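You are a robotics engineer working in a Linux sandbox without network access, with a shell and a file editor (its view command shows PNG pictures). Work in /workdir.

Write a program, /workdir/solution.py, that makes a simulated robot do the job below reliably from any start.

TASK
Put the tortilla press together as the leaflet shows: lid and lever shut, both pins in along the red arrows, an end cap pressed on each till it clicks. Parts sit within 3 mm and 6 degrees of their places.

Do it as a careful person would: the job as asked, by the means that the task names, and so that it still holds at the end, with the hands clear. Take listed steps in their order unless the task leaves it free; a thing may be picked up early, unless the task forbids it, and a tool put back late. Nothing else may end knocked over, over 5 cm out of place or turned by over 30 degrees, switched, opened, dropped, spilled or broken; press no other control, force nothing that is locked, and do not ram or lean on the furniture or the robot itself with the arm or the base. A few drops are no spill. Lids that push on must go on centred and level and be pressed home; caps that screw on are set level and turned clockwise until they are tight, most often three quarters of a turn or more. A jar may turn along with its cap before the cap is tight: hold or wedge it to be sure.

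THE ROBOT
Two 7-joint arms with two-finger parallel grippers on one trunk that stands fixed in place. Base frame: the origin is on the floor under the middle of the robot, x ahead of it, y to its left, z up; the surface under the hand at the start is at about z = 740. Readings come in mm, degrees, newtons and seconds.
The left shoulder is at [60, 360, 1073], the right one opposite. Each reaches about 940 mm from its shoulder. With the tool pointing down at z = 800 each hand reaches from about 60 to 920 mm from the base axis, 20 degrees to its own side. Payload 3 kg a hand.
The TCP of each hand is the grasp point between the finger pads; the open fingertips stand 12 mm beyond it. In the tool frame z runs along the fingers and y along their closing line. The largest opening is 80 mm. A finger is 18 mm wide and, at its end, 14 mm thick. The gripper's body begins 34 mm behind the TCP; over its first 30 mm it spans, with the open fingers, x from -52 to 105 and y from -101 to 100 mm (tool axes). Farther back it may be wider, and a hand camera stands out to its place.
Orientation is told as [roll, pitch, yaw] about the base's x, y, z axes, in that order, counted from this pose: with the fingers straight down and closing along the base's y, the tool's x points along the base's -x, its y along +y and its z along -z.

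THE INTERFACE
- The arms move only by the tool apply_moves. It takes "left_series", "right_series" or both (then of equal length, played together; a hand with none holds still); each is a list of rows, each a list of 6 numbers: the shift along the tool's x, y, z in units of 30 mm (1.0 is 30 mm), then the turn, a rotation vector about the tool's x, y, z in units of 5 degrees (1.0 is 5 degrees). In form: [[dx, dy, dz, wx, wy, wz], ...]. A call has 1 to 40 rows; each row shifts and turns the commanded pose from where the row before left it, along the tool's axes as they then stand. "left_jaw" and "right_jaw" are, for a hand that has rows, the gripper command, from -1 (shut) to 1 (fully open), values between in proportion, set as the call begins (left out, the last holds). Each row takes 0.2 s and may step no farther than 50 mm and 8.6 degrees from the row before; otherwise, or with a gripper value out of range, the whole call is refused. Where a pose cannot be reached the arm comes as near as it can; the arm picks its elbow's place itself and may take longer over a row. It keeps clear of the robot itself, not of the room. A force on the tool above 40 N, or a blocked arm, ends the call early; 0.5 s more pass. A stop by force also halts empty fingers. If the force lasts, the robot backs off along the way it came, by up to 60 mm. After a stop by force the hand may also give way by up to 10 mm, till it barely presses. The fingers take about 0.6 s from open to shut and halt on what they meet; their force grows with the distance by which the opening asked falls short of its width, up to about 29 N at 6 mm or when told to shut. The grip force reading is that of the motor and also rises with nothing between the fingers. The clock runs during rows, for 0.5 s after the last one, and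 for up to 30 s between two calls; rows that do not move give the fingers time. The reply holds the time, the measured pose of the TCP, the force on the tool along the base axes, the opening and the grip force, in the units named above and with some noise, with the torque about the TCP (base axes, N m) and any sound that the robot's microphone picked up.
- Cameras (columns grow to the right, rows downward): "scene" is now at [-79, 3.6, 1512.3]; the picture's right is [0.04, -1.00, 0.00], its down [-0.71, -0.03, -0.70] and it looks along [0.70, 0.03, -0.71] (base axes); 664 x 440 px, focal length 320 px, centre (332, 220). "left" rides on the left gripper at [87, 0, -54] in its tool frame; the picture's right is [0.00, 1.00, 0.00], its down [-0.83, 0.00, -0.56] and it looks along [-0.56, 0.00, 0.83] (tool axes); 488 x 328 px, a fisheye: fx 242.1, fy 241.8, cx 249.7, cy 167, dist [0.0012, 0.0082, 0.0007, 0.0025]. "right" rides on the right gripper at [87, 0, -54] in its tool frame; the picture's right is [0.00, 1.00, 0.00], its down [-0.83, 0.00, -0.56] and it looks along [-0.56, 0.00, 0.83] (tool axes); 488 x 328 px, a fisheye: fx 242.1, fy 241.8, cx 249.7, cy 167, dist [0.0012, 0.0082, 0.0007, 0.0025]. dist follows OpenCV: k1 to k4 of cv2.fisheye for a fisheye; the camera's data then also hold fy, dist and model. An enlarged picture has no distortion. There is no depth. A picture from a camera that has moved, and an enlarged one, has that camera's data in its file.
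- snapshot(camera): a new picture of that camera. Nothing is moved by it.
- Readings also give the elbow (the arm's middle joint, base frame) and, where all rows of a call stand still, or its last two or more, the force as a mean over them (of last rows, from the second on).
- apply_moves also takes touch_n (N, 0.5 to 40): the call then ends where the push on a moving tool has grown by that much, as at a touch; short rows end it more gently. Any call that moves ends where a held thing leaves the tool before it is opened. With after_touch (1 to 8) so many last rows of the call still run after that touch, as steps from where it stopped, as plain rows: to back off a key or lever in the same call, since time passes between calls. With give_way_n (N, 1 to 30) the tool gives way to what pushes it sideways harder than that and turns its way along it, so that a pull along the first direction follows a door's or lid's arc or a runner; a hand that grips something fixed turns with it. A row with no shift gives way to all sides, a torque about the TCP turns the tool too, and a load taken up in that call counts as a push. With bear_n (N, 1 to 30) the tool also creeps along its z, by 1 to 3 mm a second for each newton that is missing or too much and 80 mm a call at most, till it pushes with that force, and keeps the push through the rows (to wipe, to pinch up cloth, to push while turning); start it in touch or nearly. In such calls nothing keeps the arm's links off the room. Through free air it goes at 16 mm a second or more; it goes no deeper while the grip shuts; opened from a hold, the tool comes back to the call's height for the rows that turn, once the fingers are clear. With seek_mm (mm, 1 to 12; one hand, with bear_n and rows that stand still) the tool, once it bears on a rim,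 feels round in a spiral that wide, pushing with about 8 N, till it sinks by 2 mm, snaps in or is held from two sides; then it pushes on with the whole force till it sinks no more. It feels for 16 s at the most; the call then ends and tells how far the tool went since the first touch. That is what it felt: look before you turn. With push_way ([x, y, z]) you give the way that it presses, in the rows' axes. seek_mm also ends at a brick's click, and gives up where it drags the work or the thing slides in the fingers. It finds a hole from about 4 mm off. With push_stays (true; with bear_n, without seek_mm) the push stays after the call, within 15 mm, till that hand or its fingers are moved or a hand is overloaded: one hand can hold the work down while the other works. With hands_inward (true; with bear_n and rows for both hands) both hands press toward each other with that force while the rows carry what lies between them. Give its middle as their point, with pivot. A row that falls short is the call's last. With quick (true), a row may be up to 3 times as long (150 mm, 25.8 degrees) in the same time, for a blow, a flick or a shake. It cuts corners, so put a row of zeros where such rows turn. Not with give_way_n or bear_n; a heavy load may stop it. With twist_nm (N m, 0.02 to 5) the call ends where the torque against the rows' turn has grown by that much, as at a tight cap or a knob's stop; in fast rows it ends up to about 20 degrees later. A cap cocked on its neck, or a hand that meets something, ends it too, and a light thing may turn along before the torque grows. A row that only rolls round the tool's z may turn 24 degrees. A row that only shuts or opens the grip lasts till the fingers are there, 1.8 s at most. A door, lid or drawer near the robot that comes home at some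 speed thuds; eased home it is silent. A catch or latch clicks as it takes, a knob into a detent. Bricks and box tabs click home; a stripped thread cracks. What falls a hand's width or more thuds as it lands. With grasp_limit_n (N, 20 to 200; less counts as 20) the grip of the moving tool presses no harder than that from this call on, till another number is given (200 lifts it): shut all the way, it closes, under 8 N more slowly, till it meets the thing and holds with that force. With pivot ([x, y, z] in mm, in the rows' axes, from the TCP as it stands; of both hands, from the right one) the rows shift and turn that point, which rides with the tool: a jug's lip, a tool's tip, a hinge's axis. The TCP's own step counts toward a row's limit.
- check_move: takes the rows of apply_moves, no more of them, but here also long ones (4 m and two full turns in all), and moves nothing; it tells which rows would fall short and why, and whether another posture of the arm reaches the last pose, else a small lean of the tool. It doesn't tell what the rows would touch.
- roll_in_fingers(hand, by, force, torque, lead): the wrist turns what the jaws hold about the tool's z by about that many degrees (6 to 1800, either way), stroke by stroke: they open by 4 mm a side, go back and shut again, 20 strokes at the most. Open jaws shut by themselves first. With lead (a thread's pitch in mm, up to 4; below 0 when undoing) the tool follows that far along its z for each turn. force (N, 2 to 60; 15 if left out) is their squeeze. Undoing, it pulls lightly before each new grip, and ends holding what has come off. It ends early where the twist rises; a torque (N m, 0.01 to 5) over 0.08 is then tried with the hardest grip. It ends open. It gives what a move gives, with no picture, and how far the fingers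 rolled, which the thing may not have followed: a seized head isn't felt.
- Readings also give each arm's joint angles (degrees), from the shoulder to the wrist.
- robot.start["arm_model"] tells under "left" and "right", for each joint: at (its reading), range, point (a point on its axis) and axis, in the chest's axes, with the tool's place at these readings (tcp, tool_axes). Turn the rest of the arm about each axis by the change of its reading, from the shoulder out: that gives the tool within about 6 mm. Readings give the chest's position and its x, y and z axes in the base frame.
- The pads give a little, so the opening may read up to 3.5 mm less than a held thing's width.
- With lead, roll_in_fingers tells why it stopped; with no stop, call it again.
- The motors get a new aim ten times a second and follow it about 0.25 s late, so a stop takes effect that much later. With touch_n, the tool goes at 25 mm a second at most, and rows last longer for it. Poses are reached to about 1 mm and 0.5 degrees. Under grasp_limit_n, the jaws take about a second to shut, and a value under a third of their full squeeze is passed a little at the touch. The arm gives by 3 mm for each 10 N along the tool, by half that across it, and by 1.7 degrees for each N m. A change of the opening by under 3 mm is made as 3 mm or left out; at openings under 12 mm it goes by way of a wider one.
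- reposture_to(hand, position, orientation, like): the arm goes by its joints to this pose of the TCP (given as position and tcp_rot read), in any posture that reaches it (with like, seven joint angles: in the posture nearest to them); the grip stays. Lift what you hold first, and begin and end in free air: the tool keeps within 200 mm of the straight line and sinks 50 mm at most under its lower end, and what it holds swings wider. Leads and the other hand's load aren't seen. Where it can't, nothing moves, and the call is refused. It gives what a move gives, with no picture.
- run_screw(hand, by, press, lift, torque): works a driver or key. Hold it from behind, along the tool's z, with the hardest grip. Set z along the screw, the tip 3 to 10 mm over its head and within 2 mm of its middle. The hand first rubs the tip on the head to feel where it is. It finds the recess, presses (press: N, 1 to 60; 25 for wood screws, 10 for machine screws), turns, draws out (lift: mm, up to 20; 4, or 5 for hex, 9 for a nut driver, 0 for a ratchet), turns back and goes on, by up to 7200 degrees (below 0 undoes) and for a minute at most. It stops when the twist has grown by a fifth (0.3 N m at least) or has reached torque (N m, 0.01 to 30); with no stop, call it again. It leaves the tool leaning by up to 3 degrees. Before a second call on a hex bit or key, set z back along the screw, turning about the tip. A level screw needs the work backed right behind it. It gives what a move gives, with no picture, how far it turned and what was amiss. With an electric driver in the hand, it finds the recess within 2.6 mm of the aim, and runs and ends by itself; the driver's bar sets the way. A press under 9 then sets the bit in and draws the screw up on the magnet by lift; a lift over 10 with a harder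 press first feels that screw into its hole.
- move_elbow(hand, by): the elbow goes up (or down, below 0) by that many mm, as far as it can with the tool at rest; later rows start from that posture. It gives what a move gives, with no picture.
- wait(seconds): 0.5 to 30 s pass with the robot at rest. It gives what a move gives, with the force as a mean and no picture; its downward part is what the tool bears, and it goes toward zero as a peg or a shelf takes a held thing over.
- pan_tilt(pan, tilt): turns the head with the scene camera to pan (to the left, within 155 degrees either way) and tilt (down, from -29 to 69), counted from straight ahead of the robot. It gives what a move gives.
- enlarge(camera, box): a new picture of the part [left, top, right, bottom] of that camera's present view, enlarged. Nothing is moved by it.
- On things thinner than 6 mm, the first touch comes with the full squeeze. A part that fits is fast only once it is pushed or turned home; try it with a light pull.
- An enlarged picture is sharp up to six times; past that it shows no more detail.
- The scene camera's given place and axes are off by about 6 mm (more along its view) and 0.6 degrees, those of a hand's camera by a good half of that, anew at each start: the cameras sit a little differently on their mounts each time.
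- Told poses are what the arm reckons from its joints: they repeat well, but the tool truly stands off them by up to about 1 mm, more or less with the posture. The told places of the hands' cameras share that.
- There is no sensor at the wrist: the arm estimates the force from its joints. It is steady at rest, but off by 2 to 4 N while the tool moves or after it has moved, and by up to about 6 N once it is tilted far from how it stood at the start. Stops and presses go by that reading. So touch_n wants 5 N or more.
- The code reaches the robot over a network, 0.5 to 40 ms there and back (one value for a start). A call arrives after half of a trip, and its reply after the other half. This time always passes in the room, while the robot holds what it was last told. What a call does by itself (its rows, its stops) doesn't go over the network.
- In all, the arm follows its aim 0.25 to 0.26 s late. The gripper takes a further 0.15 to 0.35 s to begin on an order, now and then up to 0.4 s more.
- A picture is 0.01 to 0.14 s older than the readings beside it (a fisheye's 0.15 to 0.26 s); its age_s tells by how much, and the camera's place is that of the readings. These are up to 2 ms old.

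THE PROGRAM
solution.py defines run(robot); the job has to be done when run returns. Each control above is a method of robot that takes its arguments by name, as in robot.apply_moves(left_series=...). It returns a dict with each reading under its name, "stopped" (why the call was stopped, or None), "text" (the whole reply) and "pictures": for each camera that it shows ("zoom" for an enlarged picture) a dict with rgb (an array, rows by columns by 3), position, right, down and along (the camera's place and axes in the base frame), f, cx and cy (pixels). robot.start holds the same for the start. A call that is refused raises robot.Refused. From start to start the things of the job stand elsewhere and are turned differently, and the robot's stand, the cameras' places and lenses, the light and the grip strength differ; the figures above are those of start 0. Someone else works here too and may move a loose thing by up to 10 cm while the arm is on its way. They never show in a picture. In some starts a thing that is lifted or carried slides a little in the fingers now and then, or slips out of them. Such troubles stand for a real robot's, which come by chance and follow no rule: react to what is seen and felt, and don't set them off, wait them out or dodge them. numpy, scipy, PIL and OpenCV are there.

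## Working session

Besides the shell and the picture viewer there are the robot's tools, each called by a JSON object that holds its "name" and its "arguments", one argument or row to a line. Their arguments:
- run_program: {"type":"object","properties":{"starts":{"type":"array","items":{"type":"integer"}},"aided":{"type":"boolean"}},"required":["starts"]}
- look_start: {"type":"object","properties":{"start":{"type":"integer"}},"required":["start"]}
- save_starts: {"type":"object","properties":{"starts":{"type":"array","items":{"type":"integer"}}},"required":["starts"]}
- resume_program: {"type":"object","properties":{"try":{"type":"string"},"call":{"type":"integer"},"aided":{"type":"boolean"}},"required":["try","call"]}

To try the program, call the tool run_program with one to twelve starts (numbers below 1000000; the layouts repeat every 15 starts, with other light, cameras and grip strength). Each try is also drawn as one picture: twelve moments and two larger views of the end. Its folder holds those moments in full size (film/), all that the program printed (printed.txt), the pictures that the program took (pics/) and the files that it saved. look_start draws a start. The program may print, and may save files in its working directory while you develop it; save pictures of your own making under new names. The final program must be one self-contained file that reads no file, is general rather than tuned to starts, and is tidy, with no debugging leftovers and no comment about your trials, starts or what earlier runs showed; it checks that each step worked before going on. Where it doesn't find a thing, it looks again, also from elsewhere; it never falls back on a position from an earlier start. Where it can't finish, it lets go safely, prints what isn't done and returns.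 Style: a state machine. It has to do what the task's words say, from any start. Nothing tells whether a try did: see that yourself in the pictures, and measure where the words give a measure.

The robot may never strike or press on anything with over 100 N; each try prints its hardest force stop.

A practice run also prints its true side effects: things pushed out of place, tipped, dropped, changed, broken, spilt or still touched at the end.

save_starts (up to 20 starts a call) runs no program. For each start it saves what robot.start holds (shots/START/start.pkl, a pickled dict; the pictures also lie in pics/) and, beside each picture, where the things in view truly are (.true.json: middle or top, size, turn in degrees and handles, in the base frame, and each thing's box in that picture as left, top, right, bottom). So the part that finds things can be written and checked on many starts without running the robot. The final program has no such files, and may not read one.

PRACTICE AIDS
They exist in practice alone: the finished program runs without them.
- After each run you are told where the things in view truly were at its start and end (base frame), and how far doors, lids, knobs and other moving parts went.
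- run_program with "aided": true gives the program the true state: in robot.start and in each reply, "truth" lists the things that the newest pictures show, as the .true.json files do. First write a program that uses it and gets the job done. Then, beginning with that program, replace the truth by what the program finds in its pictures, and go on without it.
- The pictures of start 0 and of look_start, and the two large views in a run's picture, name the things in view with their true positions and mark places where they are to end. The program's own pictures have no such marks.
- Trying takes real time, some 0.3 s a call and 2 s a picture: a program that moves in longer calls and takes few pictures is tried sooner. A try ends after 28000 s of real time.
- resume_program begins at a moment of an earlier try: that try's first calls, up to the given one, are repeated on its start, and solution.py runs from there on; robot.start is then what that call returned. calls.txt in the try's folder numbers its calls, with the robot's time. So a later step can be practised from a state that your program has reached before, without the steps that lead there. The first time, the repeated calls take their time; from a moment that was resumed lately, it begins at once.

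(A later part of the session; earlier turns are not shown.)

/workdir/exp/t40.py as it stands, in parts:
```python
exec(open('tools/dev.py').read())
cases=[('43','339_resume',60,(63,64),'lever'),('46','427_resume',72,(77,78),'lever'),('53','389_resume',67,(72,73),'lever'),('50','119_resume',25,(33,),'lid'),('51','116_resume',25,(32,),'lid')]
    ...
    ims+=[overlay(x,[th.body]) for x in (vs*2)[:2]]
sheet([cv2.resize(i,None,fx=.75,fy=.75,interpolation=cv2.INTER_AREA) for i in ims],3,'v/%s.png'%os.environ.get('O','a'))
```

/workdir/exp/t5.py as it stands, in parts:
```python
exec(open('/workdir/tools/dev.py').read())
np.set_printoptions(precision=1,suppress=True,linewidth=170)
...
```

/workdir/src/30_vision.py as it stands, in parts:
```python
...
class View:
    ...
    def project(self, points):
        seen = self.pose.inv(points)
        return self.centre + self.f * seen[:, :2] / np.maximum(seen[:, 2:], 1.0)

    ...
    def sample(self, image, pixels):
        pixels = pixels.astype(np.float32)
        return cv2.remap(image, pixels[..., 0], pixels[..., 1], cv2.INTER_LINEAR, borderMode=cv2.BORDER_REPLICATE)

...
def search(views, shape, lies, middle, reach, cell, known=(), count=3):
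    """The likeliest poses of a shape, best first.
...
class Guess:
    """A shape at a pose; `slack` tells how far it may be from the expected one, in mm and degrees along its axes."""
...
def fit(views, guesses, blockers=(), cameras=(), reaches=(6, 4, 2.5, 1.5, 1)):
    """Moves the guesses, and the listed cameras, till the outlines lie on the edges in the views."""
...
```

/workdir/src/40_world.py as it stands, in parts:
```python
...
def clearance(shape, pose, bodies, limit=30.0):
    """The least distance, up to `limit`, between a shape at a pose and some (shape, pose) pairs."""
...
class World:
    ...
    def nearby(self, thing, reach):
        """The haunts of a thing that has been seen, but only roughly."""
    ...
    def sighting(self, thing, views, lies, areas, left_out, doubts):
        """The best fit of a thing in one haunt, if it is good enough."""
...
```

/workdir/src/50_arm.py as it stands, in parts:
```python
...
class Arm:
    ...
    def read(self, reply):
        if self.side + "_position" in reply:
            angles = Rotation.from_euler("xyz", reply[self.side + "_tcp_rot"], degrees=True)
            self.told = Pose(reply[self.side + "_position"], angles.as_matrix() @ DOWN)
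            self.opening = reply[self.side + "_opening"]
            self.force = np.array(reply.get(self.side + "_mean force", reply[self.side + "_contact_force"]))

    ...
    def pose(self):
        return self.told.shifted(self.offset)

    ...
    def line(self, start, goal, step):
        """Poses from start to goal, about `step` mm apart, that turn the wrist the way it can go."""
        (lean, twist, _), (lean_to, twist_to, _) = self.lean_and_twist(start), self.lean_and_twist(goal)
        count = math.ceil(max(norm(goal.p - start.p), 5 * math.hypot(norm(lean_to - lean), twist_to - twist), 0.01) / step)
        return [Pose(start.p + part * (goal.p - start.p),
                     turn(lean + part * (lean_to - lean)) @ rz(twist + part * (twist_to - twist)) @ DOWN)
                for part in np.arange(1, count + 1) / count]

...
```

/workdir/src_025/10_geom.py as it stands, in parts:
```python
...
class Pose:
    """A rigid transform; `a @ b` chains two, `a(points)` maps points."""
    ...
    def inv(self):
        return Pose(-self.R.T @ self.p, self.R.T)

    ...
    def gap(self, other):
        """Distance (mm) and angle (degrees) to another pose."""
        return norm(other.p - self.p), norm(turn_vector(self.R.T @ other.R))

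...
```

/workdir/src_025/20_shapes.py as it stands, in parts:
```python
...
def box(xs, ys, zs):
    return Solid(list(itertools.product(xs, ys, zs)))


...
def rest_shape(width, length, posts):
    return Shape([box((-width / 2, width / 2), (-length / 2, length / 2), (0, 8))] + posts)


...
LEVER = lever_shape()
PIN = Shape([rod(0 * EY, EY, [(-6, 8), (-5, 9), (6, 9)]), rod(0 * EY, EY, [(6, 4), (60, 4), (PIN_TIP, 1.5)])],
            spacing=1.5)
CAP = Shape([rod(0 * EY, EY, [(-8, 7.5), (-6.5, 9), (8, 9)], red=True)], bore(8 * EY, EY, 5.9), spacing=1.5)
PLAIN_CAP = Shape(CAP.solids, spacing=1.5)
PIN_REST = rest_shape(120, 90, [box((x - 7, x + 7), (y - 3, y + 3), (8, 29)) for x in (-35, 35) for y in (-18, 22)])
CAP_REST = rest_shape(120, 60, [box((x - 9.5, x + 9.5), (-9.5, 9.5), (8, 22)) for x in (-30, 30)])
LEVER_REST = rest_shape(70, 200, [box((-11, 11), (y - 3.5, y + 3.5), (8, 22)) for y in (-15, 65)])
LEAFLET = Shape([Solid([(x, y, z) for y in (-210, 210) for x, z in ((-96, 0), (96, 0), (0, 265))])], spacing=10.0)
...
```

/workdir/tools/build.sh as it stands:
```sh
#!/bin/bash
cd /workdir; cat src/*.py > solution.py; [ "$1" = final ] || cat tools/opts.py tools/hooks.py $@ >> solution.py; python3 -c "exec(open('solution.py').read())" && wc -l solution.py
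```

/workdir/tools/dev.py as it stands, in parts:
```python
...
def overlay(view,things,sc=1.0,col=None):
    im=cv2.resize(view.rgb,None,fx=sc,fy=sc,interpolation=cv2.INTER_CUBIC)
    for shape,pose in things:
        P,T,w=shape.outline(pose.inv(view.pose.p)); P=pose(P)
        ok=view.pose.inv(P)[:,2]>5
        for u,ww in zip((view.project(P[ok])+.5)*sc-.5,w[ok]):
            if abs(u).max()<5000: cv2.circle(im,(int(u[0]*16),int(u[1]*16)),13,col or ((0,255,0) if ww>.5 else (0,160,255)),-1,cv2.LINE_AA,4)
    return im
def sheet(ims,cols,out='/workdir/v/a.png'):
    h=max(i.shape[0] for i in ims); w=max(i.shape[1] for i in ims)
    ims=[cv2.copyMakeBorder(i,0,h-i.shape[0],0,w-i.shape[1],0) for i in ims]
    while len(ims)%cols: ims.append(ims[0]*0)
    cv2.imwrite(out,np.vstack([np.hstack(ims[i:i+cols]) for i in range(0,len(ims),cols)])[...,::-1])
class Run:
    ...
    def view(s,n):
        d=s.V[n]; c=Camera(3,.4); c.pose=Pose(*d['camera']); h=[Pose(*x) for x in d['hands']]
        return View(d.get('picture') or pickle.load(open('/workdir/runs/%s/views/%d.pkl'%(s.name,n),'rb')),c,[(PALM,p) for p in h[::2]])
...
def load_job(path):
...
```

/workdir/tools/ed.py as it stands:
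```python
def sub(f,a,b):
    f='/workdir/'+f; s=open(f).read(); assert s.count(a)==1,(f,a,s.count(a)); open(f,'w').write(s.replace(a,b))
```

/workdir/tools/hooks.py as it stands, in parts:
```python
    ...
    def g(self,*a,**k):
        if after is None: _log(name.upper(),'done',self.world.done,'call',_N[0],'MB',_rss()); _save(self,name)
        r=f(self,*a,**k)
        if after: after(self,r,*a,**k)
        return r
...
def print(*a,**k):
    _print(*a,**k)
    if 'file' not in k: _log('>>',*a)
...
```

```bash
cd /workdir && cat > exp/t41.py <<'EOF'
exec(open('tools/dev.py').read())
import re
ims=[]
for name in sys.argv[1:]:
    r=Run(name); L=open('runs/%s/log.txt'%name).read().split('\n')
    for i,l in enumerate(L):
        m=re.search(r'FETCH done (\d) call (\d+)',l)
        if not m or m[1]=='0': continue
        vs=None
        for k in L[i+1:]:
            f=re.search(r'fit v\[([\d, ]+)\] (LEVER|PIN|CAP) ',k)
            if f and (vs is None or ',' in f[1]): vs=[int(x) for x in f[1].split(',')]
            a=re.search(r' at (lever|pin|cap) \((.*)\)',k)
            if a or '>>' in k: break
        if not a: continue
        j=load_job('%s/states/%s_fetch.pkl'%(name,m[2])); w=j.world; th=j.part
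        n=[float(x) for x in a[2].replace('|',',').split(',')]; th.pose=Pose(n[:3],Rotation.from_euler('xyz',n[3:],degrees=True).as_matrix())
        views=[r.view(n) for n in vs]
        for rest in w.rests:
            if rest.pose and clearance(*rest.body,[th.body])<25:
                old=rest.pose; lies,areas=w.nearby(rest,9)[0]; g=w.sighting(rest,views,lies,areas,(),())
                print(name,m[2],th.name,vs,rest.name,g and ('%.2f'%g.score,np.round(old.gap(g.pose),1)))
                if g and max(old.gap(g.pose))>4: ims+=[overlay(views[0],[(rest.shape,old)]),overlay(views[0],[(rest.shape,g.pose)])]
if ims: sheet([cv2.resize(i,None,fx=.6,fy=.6,interpolation=cv2.INTER_AREA) for i in ims[:16]],4,'v/%s.png'%os.environ.get('O','a'))
EOF
export OMP_NUM_THREADS=1; (O=a python3 exp/t41.py 025_start44 024_start31 024_start32 024_start33 024_start34 > /tmp/a.txt 2>&1 &  O=b python3 exp/t41.py 024_start35 024_start36 024_start37 024_start38 024_start39 024_start40 > /tmp/b.txt 2>&1; wait); cat /tmp/a.txt /tmp/b.txt | sed 's/array//; s/_start//' | cut -c1-80
```

```text
02544 172 pin [35, 36] pin rest ('0.79', ([0.6, 0.1]))
02544 240 cap [46] cap rest ('0.83', ([2.7, 0.5]))
02544 347 lever [60, 61] lever rest ('0.67', ([3. , 0.3]))
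02544 384 lever [68, 69] lever rest ('0.68', ([3.2, 0.2]))
02544 421 lever [76, 77] lever rest ('0.69', ([3.1, 0.2]))
02544 458 lever [84, 85] lever rest ('0.68', ([3.2, 0.2]))
02544 502 lever [92, 93] pin rest ('0.78', ([1.6, 0.3]))
02544 612 pin [108, 109] pin rest ('0.72', ([0.8, 0.1]))
02544 679 cap [119] cap rest ('0.89', ([2.6, 0.6]))
02431 132 pin [28, 29] pin rest ('0.76', ([1.4, 0.1]))
02431 200 cap [39] cap rest ('0.90', ([4.1, 0.4]))
02431 276 lever [49, 50] lever rest ('0.57', ([  2.3, 179.7]))
02431 363 pin [62, 63] pin rest ('0.72', ([1.4, 0.1]))
02431 436 cap [74] cap rest ('0.89', ([4.1, 0.4]))
02432 133 pin [28, 29] pin rest ('0.78', ([6.5, 0. ]))
02432 201 cap [39] cap rest ('0.85', ([1.6, 0.1]))
02432 275 lever [49, 50] lever rest ('0.66', ([0.8, 0.2]))
02432 329 pin [57, 58] pin rest ('0.77', ([6.6, 0.1]))
02432 396 cap [68] cap rest ('0.89', ([2.1, 0.1]))
02433 132 pin [28, 29] pin rest ('0.75', ([1.7, 0.1]))
02433 200 cap [39] cap rest ('0.87', ([2.3, 0.2]))
02433 274 lever [49, 50] lever rest ('0.67', ([2.5, 0.2]))
02433 352 pin [60, 61] pin rest ('0.73', ([2.6, 0.3]))
02433 416 cap [71] cap rest ('0.88', ([2.3, 0.2]))
02434 144 pin [30, 31] pin rest ('0.76', ([7.4, 0.1]))
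02434 209 cap [41] cap rest ('0.91', ([4. , 0.3]))
02434 283 lever [51, 52] lever rest ('0.70', ([2.1, 0.1]))
02434 326 lever [59, 60] lever rest ('0.76', ([1.7, 0. ]))
02434 326 lever [59, 60] pin rest ('0.63', ([7.1, 0.2]))
02434 379 pin [67, 68] pin rest ('0.76', ([6.8, 0.3]))
02434 446 cap [78] cap rest ('0.87', ([4.1, 0.5]))
02435 175 pin [36, 37] pin rest ('0.74', ([  6.4, 179.3]))
02435 243 cap [47] cap rest ('0.90', ([2.5, 0.1]))
02435 313 lever [56, 57] lever rest ('0.58', ([9.8, 0.6]))
02435 366 pin [64, 65] pin rest ('0.74', ([  6.5, 179.2]))
02435 433 cap [75] cap rest ('0.89', ([1.6, 0.5]))
02436 138 pin [29, 30] pin rest ('0.77', ([1. , 0.2]))
02436 206 cap [40] cap rest ('0.86', ([1.5, 0.2]))
02436 291 lever [52, 53] lever rest ('0.73', ([1.8, 0. ]))
02436 374 pin [63, 64] pin rest ('0.74', ([0.7, 0.3]))
02436 447 cap [75] cap rest ('0.88', ([1.6, 0.1]))
02437 128 pin [28, 29] pin rest ('0.78', ([1.1, 0.4]))
02437 193 cap [39] cap rest ('0.84', ([2.4, 0.2]))
02437 318 cap [57] cap rest ('0.87', ([2.4, 0. ]))
02437 391 lever [67, 68] lever rest ('0.61', ([2.4, 0.2]))
02437 433 lever [75, 76] lever rest ('0.63', ([2.5, 0.2]))
02437 485 pin [83, 84] pin rest ('0.74', ([0.9, 0.3]))
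02438 131 pin [28, 29] pin rest ('0.75', ([2.7, 1. ]))
02438 193 cap [39] cap rest ('0.88', ([5.8, 0.2]))
02438 273 lever [50, 51] lever rest ('0.54', ([3.2, 1. ]))
02438 358 pin [63, 64] pin rest ('0.77', ([2.8, 1. ]))
02438 431 cap [75] cap rest ('0.82', ([6. , 0.2]))
02439 131 pin [28, 29] pin rest ('0.77', ([1., 0.]))
02439 199 cap [39] cap rest ('0.85', ([0.5, 0.4]))
02439 273 lever [49, 50] lever rest ('0.72', ([2.5, 0. ]))
02439 326 pin [57, 58] pin rest ('0.73', ([0.6, 0.2]))
02439 393 cap [68] cap rest ('0.89', ([0.7, 0.5]))
02440 128 pin [28, 29] pin rest ('0.79', ([7. , 0.3]))
02440 202 cap [40] cap rest ('0.86', ([2.1, 0. ]))
02440 270 lever [49, 50] lever rest ('0.74', ([0.7, 0.1]))
02440 329 pin [58, 59] pin rest ('0.78', ([7.3, 0.3]))
02440 393 cap [69] cap rest ('0.89', ([2.2, 0. ]))
```

View /workdir/v/a.png

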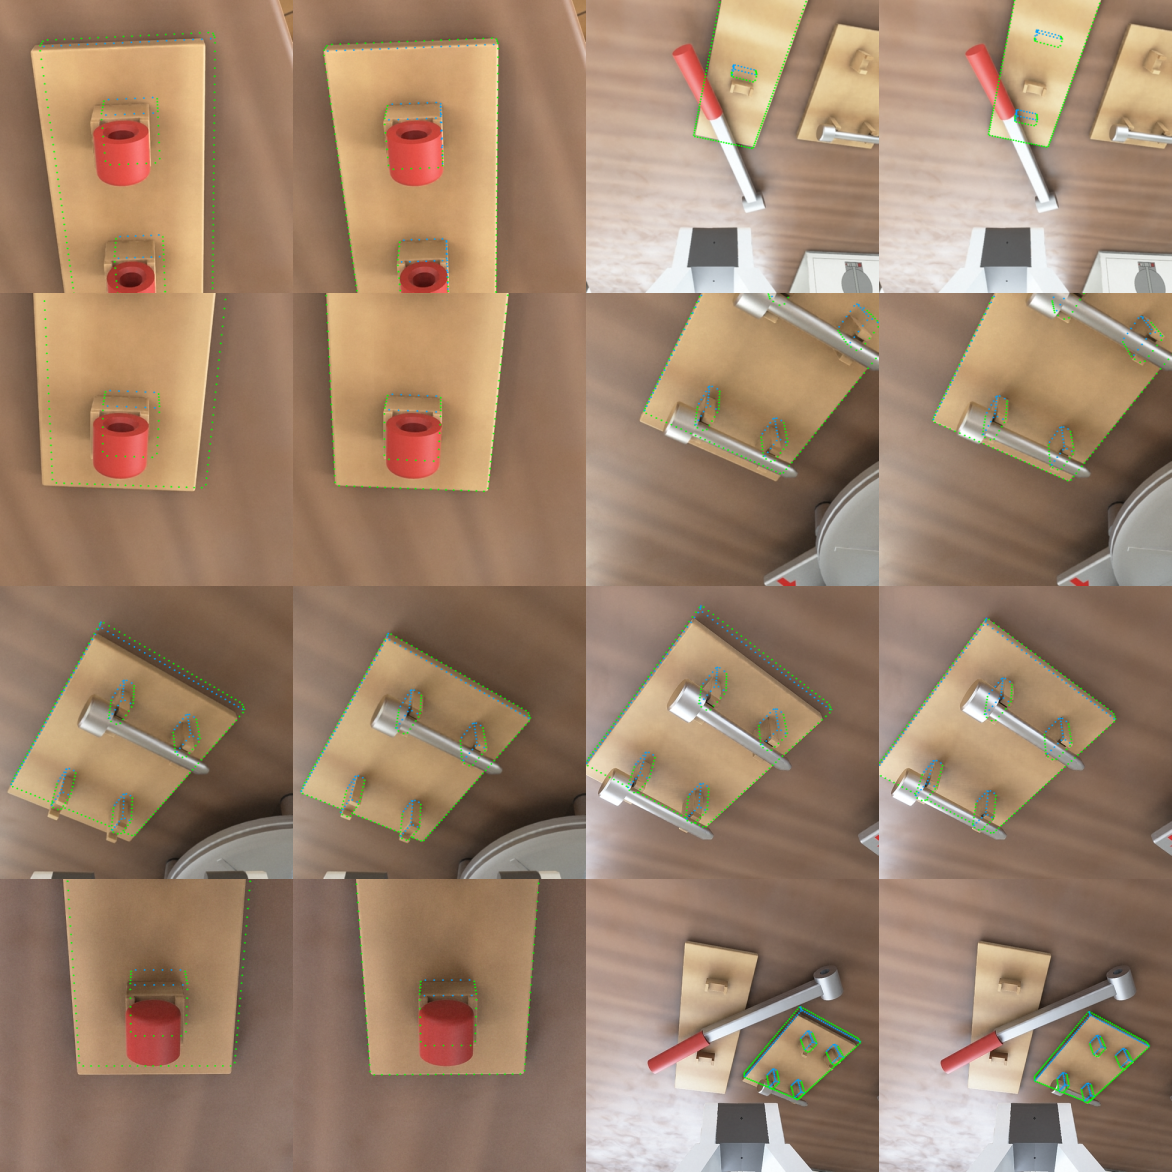

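View /workdir/v/b.png

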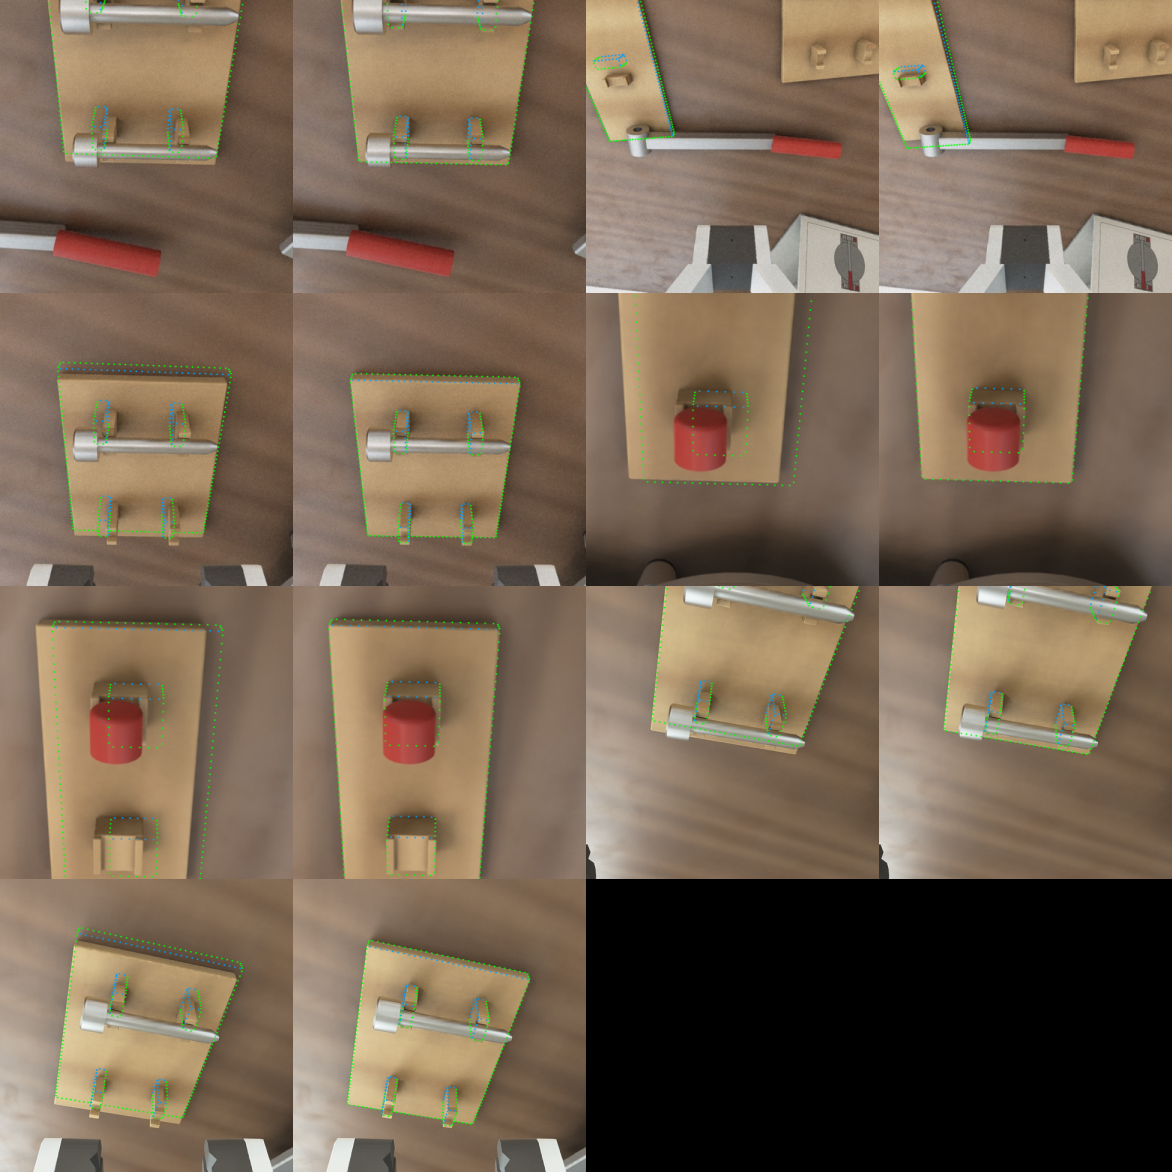

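```bash
cd /workdir && cat > exp/t42.py <<'EOF'
exec(open('tools/dev.py').read())
PL=rest_shape(70,200,[])
ims=[]
for name,st,vs in (('024_start34','326',(59,60)),('024_start40','270',(49,50)),('025_start44','347',(60,61))):
    r=Run(name); j=load_job('%s/states/%s_fetch.pkl'%(name,st)); w=j.world; rest=w.rests[0]; views=[r.view(n) for n in vs]
    g=Guess(PL,rest.pose,(6,6,.2,.03,.03,5)); fit(views,[g],[j.part.body],reaches=(8,6,4,2.5,1.5,1)); print(g.pose,g.support,rest.pose)
    for v in views:
        # rectified side views: planes through the rest's long axis, and top at z=8
        out=[]
        for z in (8,22):
            X,Y=np.meshgrid(np.arange(-45,45,.33),np.arange(110,-110,-.33)); P=g.pose(np.stack([X,Y,X*0+z],-1).reshape(-1,3))
            im=v.sample(v.rgb,v.project(P).reshape(*X.shape,2))
            for y in range(-100,101,10): cv2.line(im,(0,int((110-y)/.33)),(14 if y%50 else 40,int((110-y)/.33)),(0,255,0))
            for x in range(-30,31,10): cv2.line(im,(int((x+45)/.33),0),(int((x+45)/.33),14),(0,255,0))
            out.append(im)
        ims+=out[:1]; print(np.round(g.pose.inv(v.pose.p)))
sheet(ims,6)
EOF
python3 exp/t42.py
```

```text
(711.0, -237.1, 740.2 | 0.0, -0.0, 93.0) 0.828758658645115 (709.3, -237.6, 740.0 | 0.0, -0.0, 93.0)
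[ -3. 174. 243.]
[-100.  109.  244.]
(716.9, -280.5, 740.1 | 0.0, -0.0, 116.5) 0.8320992764318893 (716.8, -281.2, 740.0 | 0.0, -0.0, 116.6)
[ 73. 142. 253.]
[-131.    8.  252.]
(802.1, -170.9, 739.9 | 0.0, 0.0, 110.0) 0.7380399465269983 (804.9, -172.0, 740.0 | 0.0, -0.0, 110.2)
[-11. 245. 251.]
[-132.  217.  252.]
```

View /workdir/v/a.png

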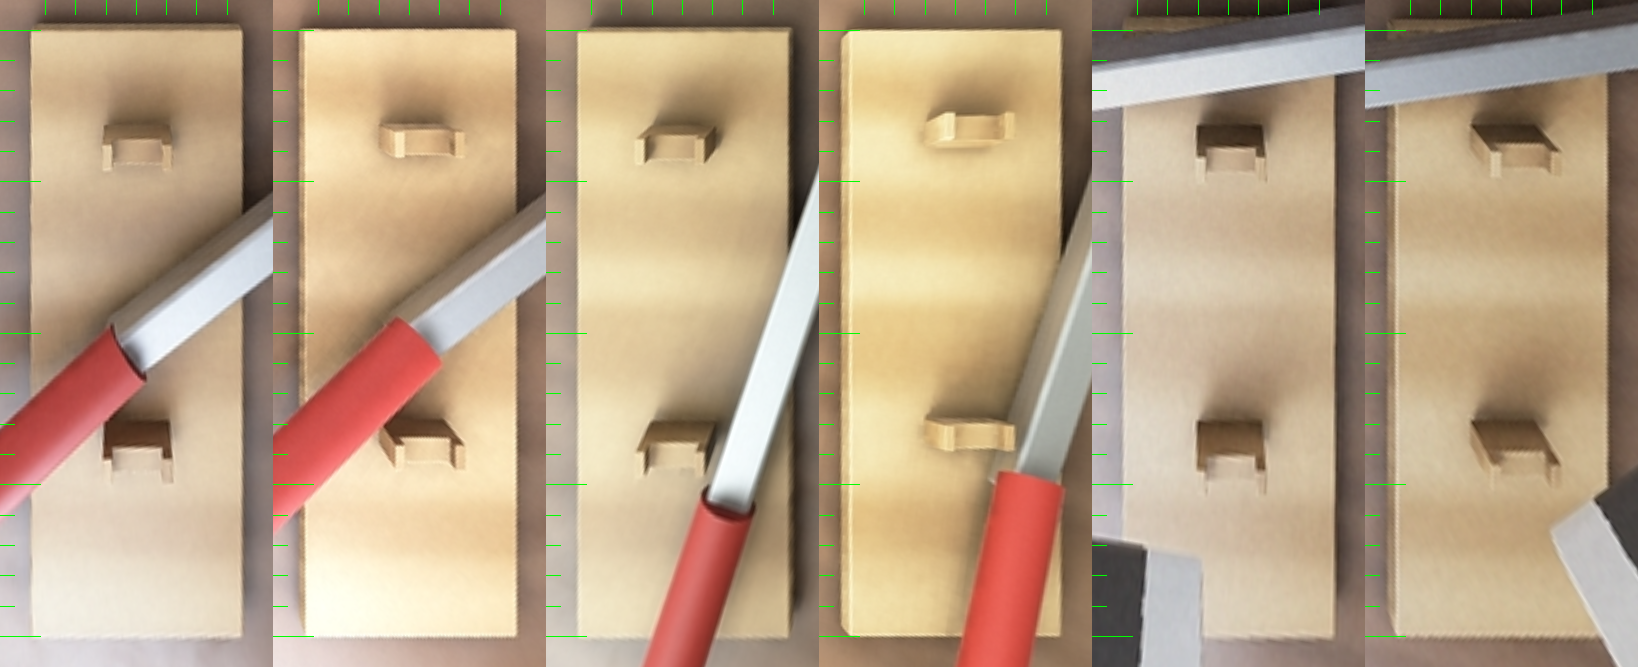

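```bash
cd /workdir && python3 - <<'EOF'
import sys; sys.path.insert(0,'/workdir/tools')
from ed import sub
sub('src/20_shapes.py','[box((-11, 11), (y - 3.5, y + 3.5), (8, 22)) for y in (-15, 65)]','[box((-11.3, 11.3), (y - 4, y + 4), (8, 22)) for y in (-33, 65)]')
EOF
cat > exp/t43.py <<'EOF'
exec(open('tools/dev.py').read())
PL=rest_shape(120,90,[])
ims=[]
for name,st,vs in (('024_start32','329',(57,58)),('024_start40','329',(58,59))):
    r=Run(name); j=load_job('%s/states/%s_fetch.pkl'%(name,st)); w=j.world; rest=w.pin_rest; views=[r.view(n) for n in vs]
    g=Guess(PL,rest.pose,(6,6,.2,.03,.03,5)); fit(views,[g],[j.part.body],reaches=(10,8,6,4,2.5,1.5,1)); print(g.pose,g.support,rest.pose)
    for v in views:
        X,Y=np.meshgrid(np.arange(-70,70,.2),np.arange(50,-50,-.2)); P=g.pose(np.stack([X,Y,X*0+30],-1).reshape(-1,3))
        im=v.sample(v.rgb,v.project(P).reshape(*X.shape,2))
        for y in range(-40,41,10): cv2.line(im,(0,int((50-y)/.2)),(14 if y else 40,int((50-y)/.2)),(0,255,0))
        for x in range(-60,61,10): cv2.line(im,(int((x+70)/.2),0),(int((x+70)/.2),14 if x else 40),(0,255,0))
        ims.append(im); print(np.round(g.pose.inv(v.pose.p)))
sheet(ims,2)
EOF
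python3 exp/t43.py
```

```text
(645.4, -36.0, 739.9 | 0.0, 0.0, -1.5) 0.8935228120702897 (638.8, -36.1, 739.9 | -0.0, 0.0, -1.6)
[-134.  -60.  193.]
[-147.   27.  192.]
(687.8, -118.4, 739.9 | -0.0, 0.0, 9.0) 0.8992430772381221 (680.6, -119.0, 740.0 | -0.0, 0.0, 8.7)
[-150.  -25.  202.]
[-134.   64.  201.]
```

View /workdir/v/a.png

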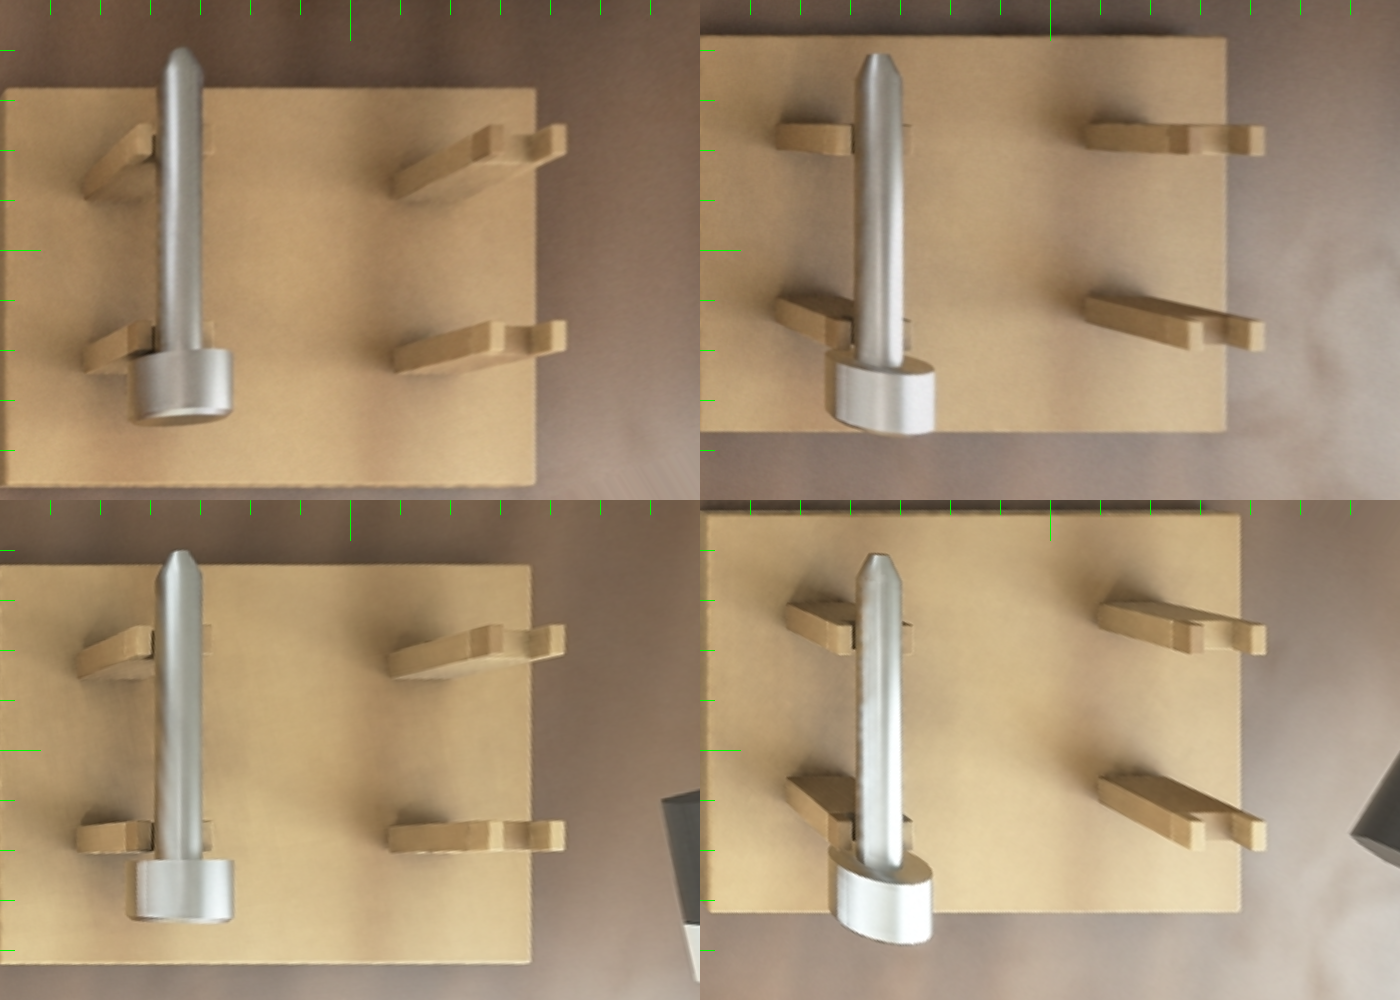

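```bash
cd /workdir && python3 - <<'EOF'
import sys; sys.path.insert(0,'/workdir/tools')
from ed import sub
sub('src/20_shapes.py','[box((x - 7, x + 7), (y - 3, y + 3), (8, 29)) for x in (-35, 35) for y in (-18, 22)]','[box((x - 7.6, x + 7.6), (y - 3, y + 3), (8, 30)) for x in (-35, 35) for y in (-17, 22)]')
EOF
sed -i "s/if not a: continue/if not a or a[1]!='lever': continue/" exp/t41.py
export OMP_NUM_THREADS=1; (O=a python3 exp/t41.py 025_start44 024_start31 024_start32 024_start33 024_start34 024_start35 024_start36 024_start37 024_start38 024_start39 024_start40 024_start41 024_start42 > /tmp/a.txt 2>&1; wait); cat /tmp/a.txt | sed 's/array//; s/_start//' | cut -c1-80
```

```text
02544 347 lever [60, 61] lever rest ('0.68', ([3. , 0.2]))
02544 384 lever [68, 69] lever rest ('0.68', ([3.2, 0.2]))
02544 421 lever [76, 77] lever rest ('0.69', ([3.1, 0.2]))
02544 458 lever [84, 85] lever rest ('0.69', ([3.1, 0.2]))
02544 502 lever [92, 93] pin rest ('0.81', ([1.7, 0.3]))
02431 276 lever [49, 50] lever rest ('0.70', ([2.8, 0.3]))
02432 275 lever [49, 50] lever rest ('0.69', ([0.9, 0.2]))
02433 274 lever [49, 50] lever rest ('0.69', ([2.6, 0.2]))
02434 283 lever [51, 52] lever rest ('0.71', ([1.9, 0. ]))
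02434 326 lever [59, 60] lever rest ('0.75', ([1.6, 0. ]))
02434 326 lever [59, 60] pin rest ('0.64', ([7.1, 0.2]))
02435 313 lever [56, 57] lever rest ('0.68', ([3.1, 0.4]))
02436 291 lever [52, 53] lever rest ('0.75', ([1.8, 0. ]))
02437 391 lever [67, 68] lever rest ('0.64', ([2.5, 0.2]))
02437 433 lever [75, 76] lever rest ('0.65', ([2.7, 0.2]))
02438 273 lever [50, 51] lever rest ('0.61', ([3.4, 0.9]))
02439 273 lever [49, 50] lever rest ('0.77', ([2.6, 0. ]))
02440 270 lever [49, 50] lever rest ('0.76', ([0.8, 0.1]))
02441 301 lever [52, 53] lever rest ('0.81', ([1.6, 0.3]))
```

```bash
cd /workdir && tools/build.sh && python3 -c "import ast;ast.parse(open('solution.py').read())" && cat tools/opts.py && rm -rf src_026 && cp -r src src_026 && df -h /workdir | tail -1 && du -sh runs
```

```text
2217 solution.py
RESTORE=None; DROPS=['lid','lever']; SEED=0
/dev/vda        252G  9.0G   73G  12% /
7.4G	runs
```

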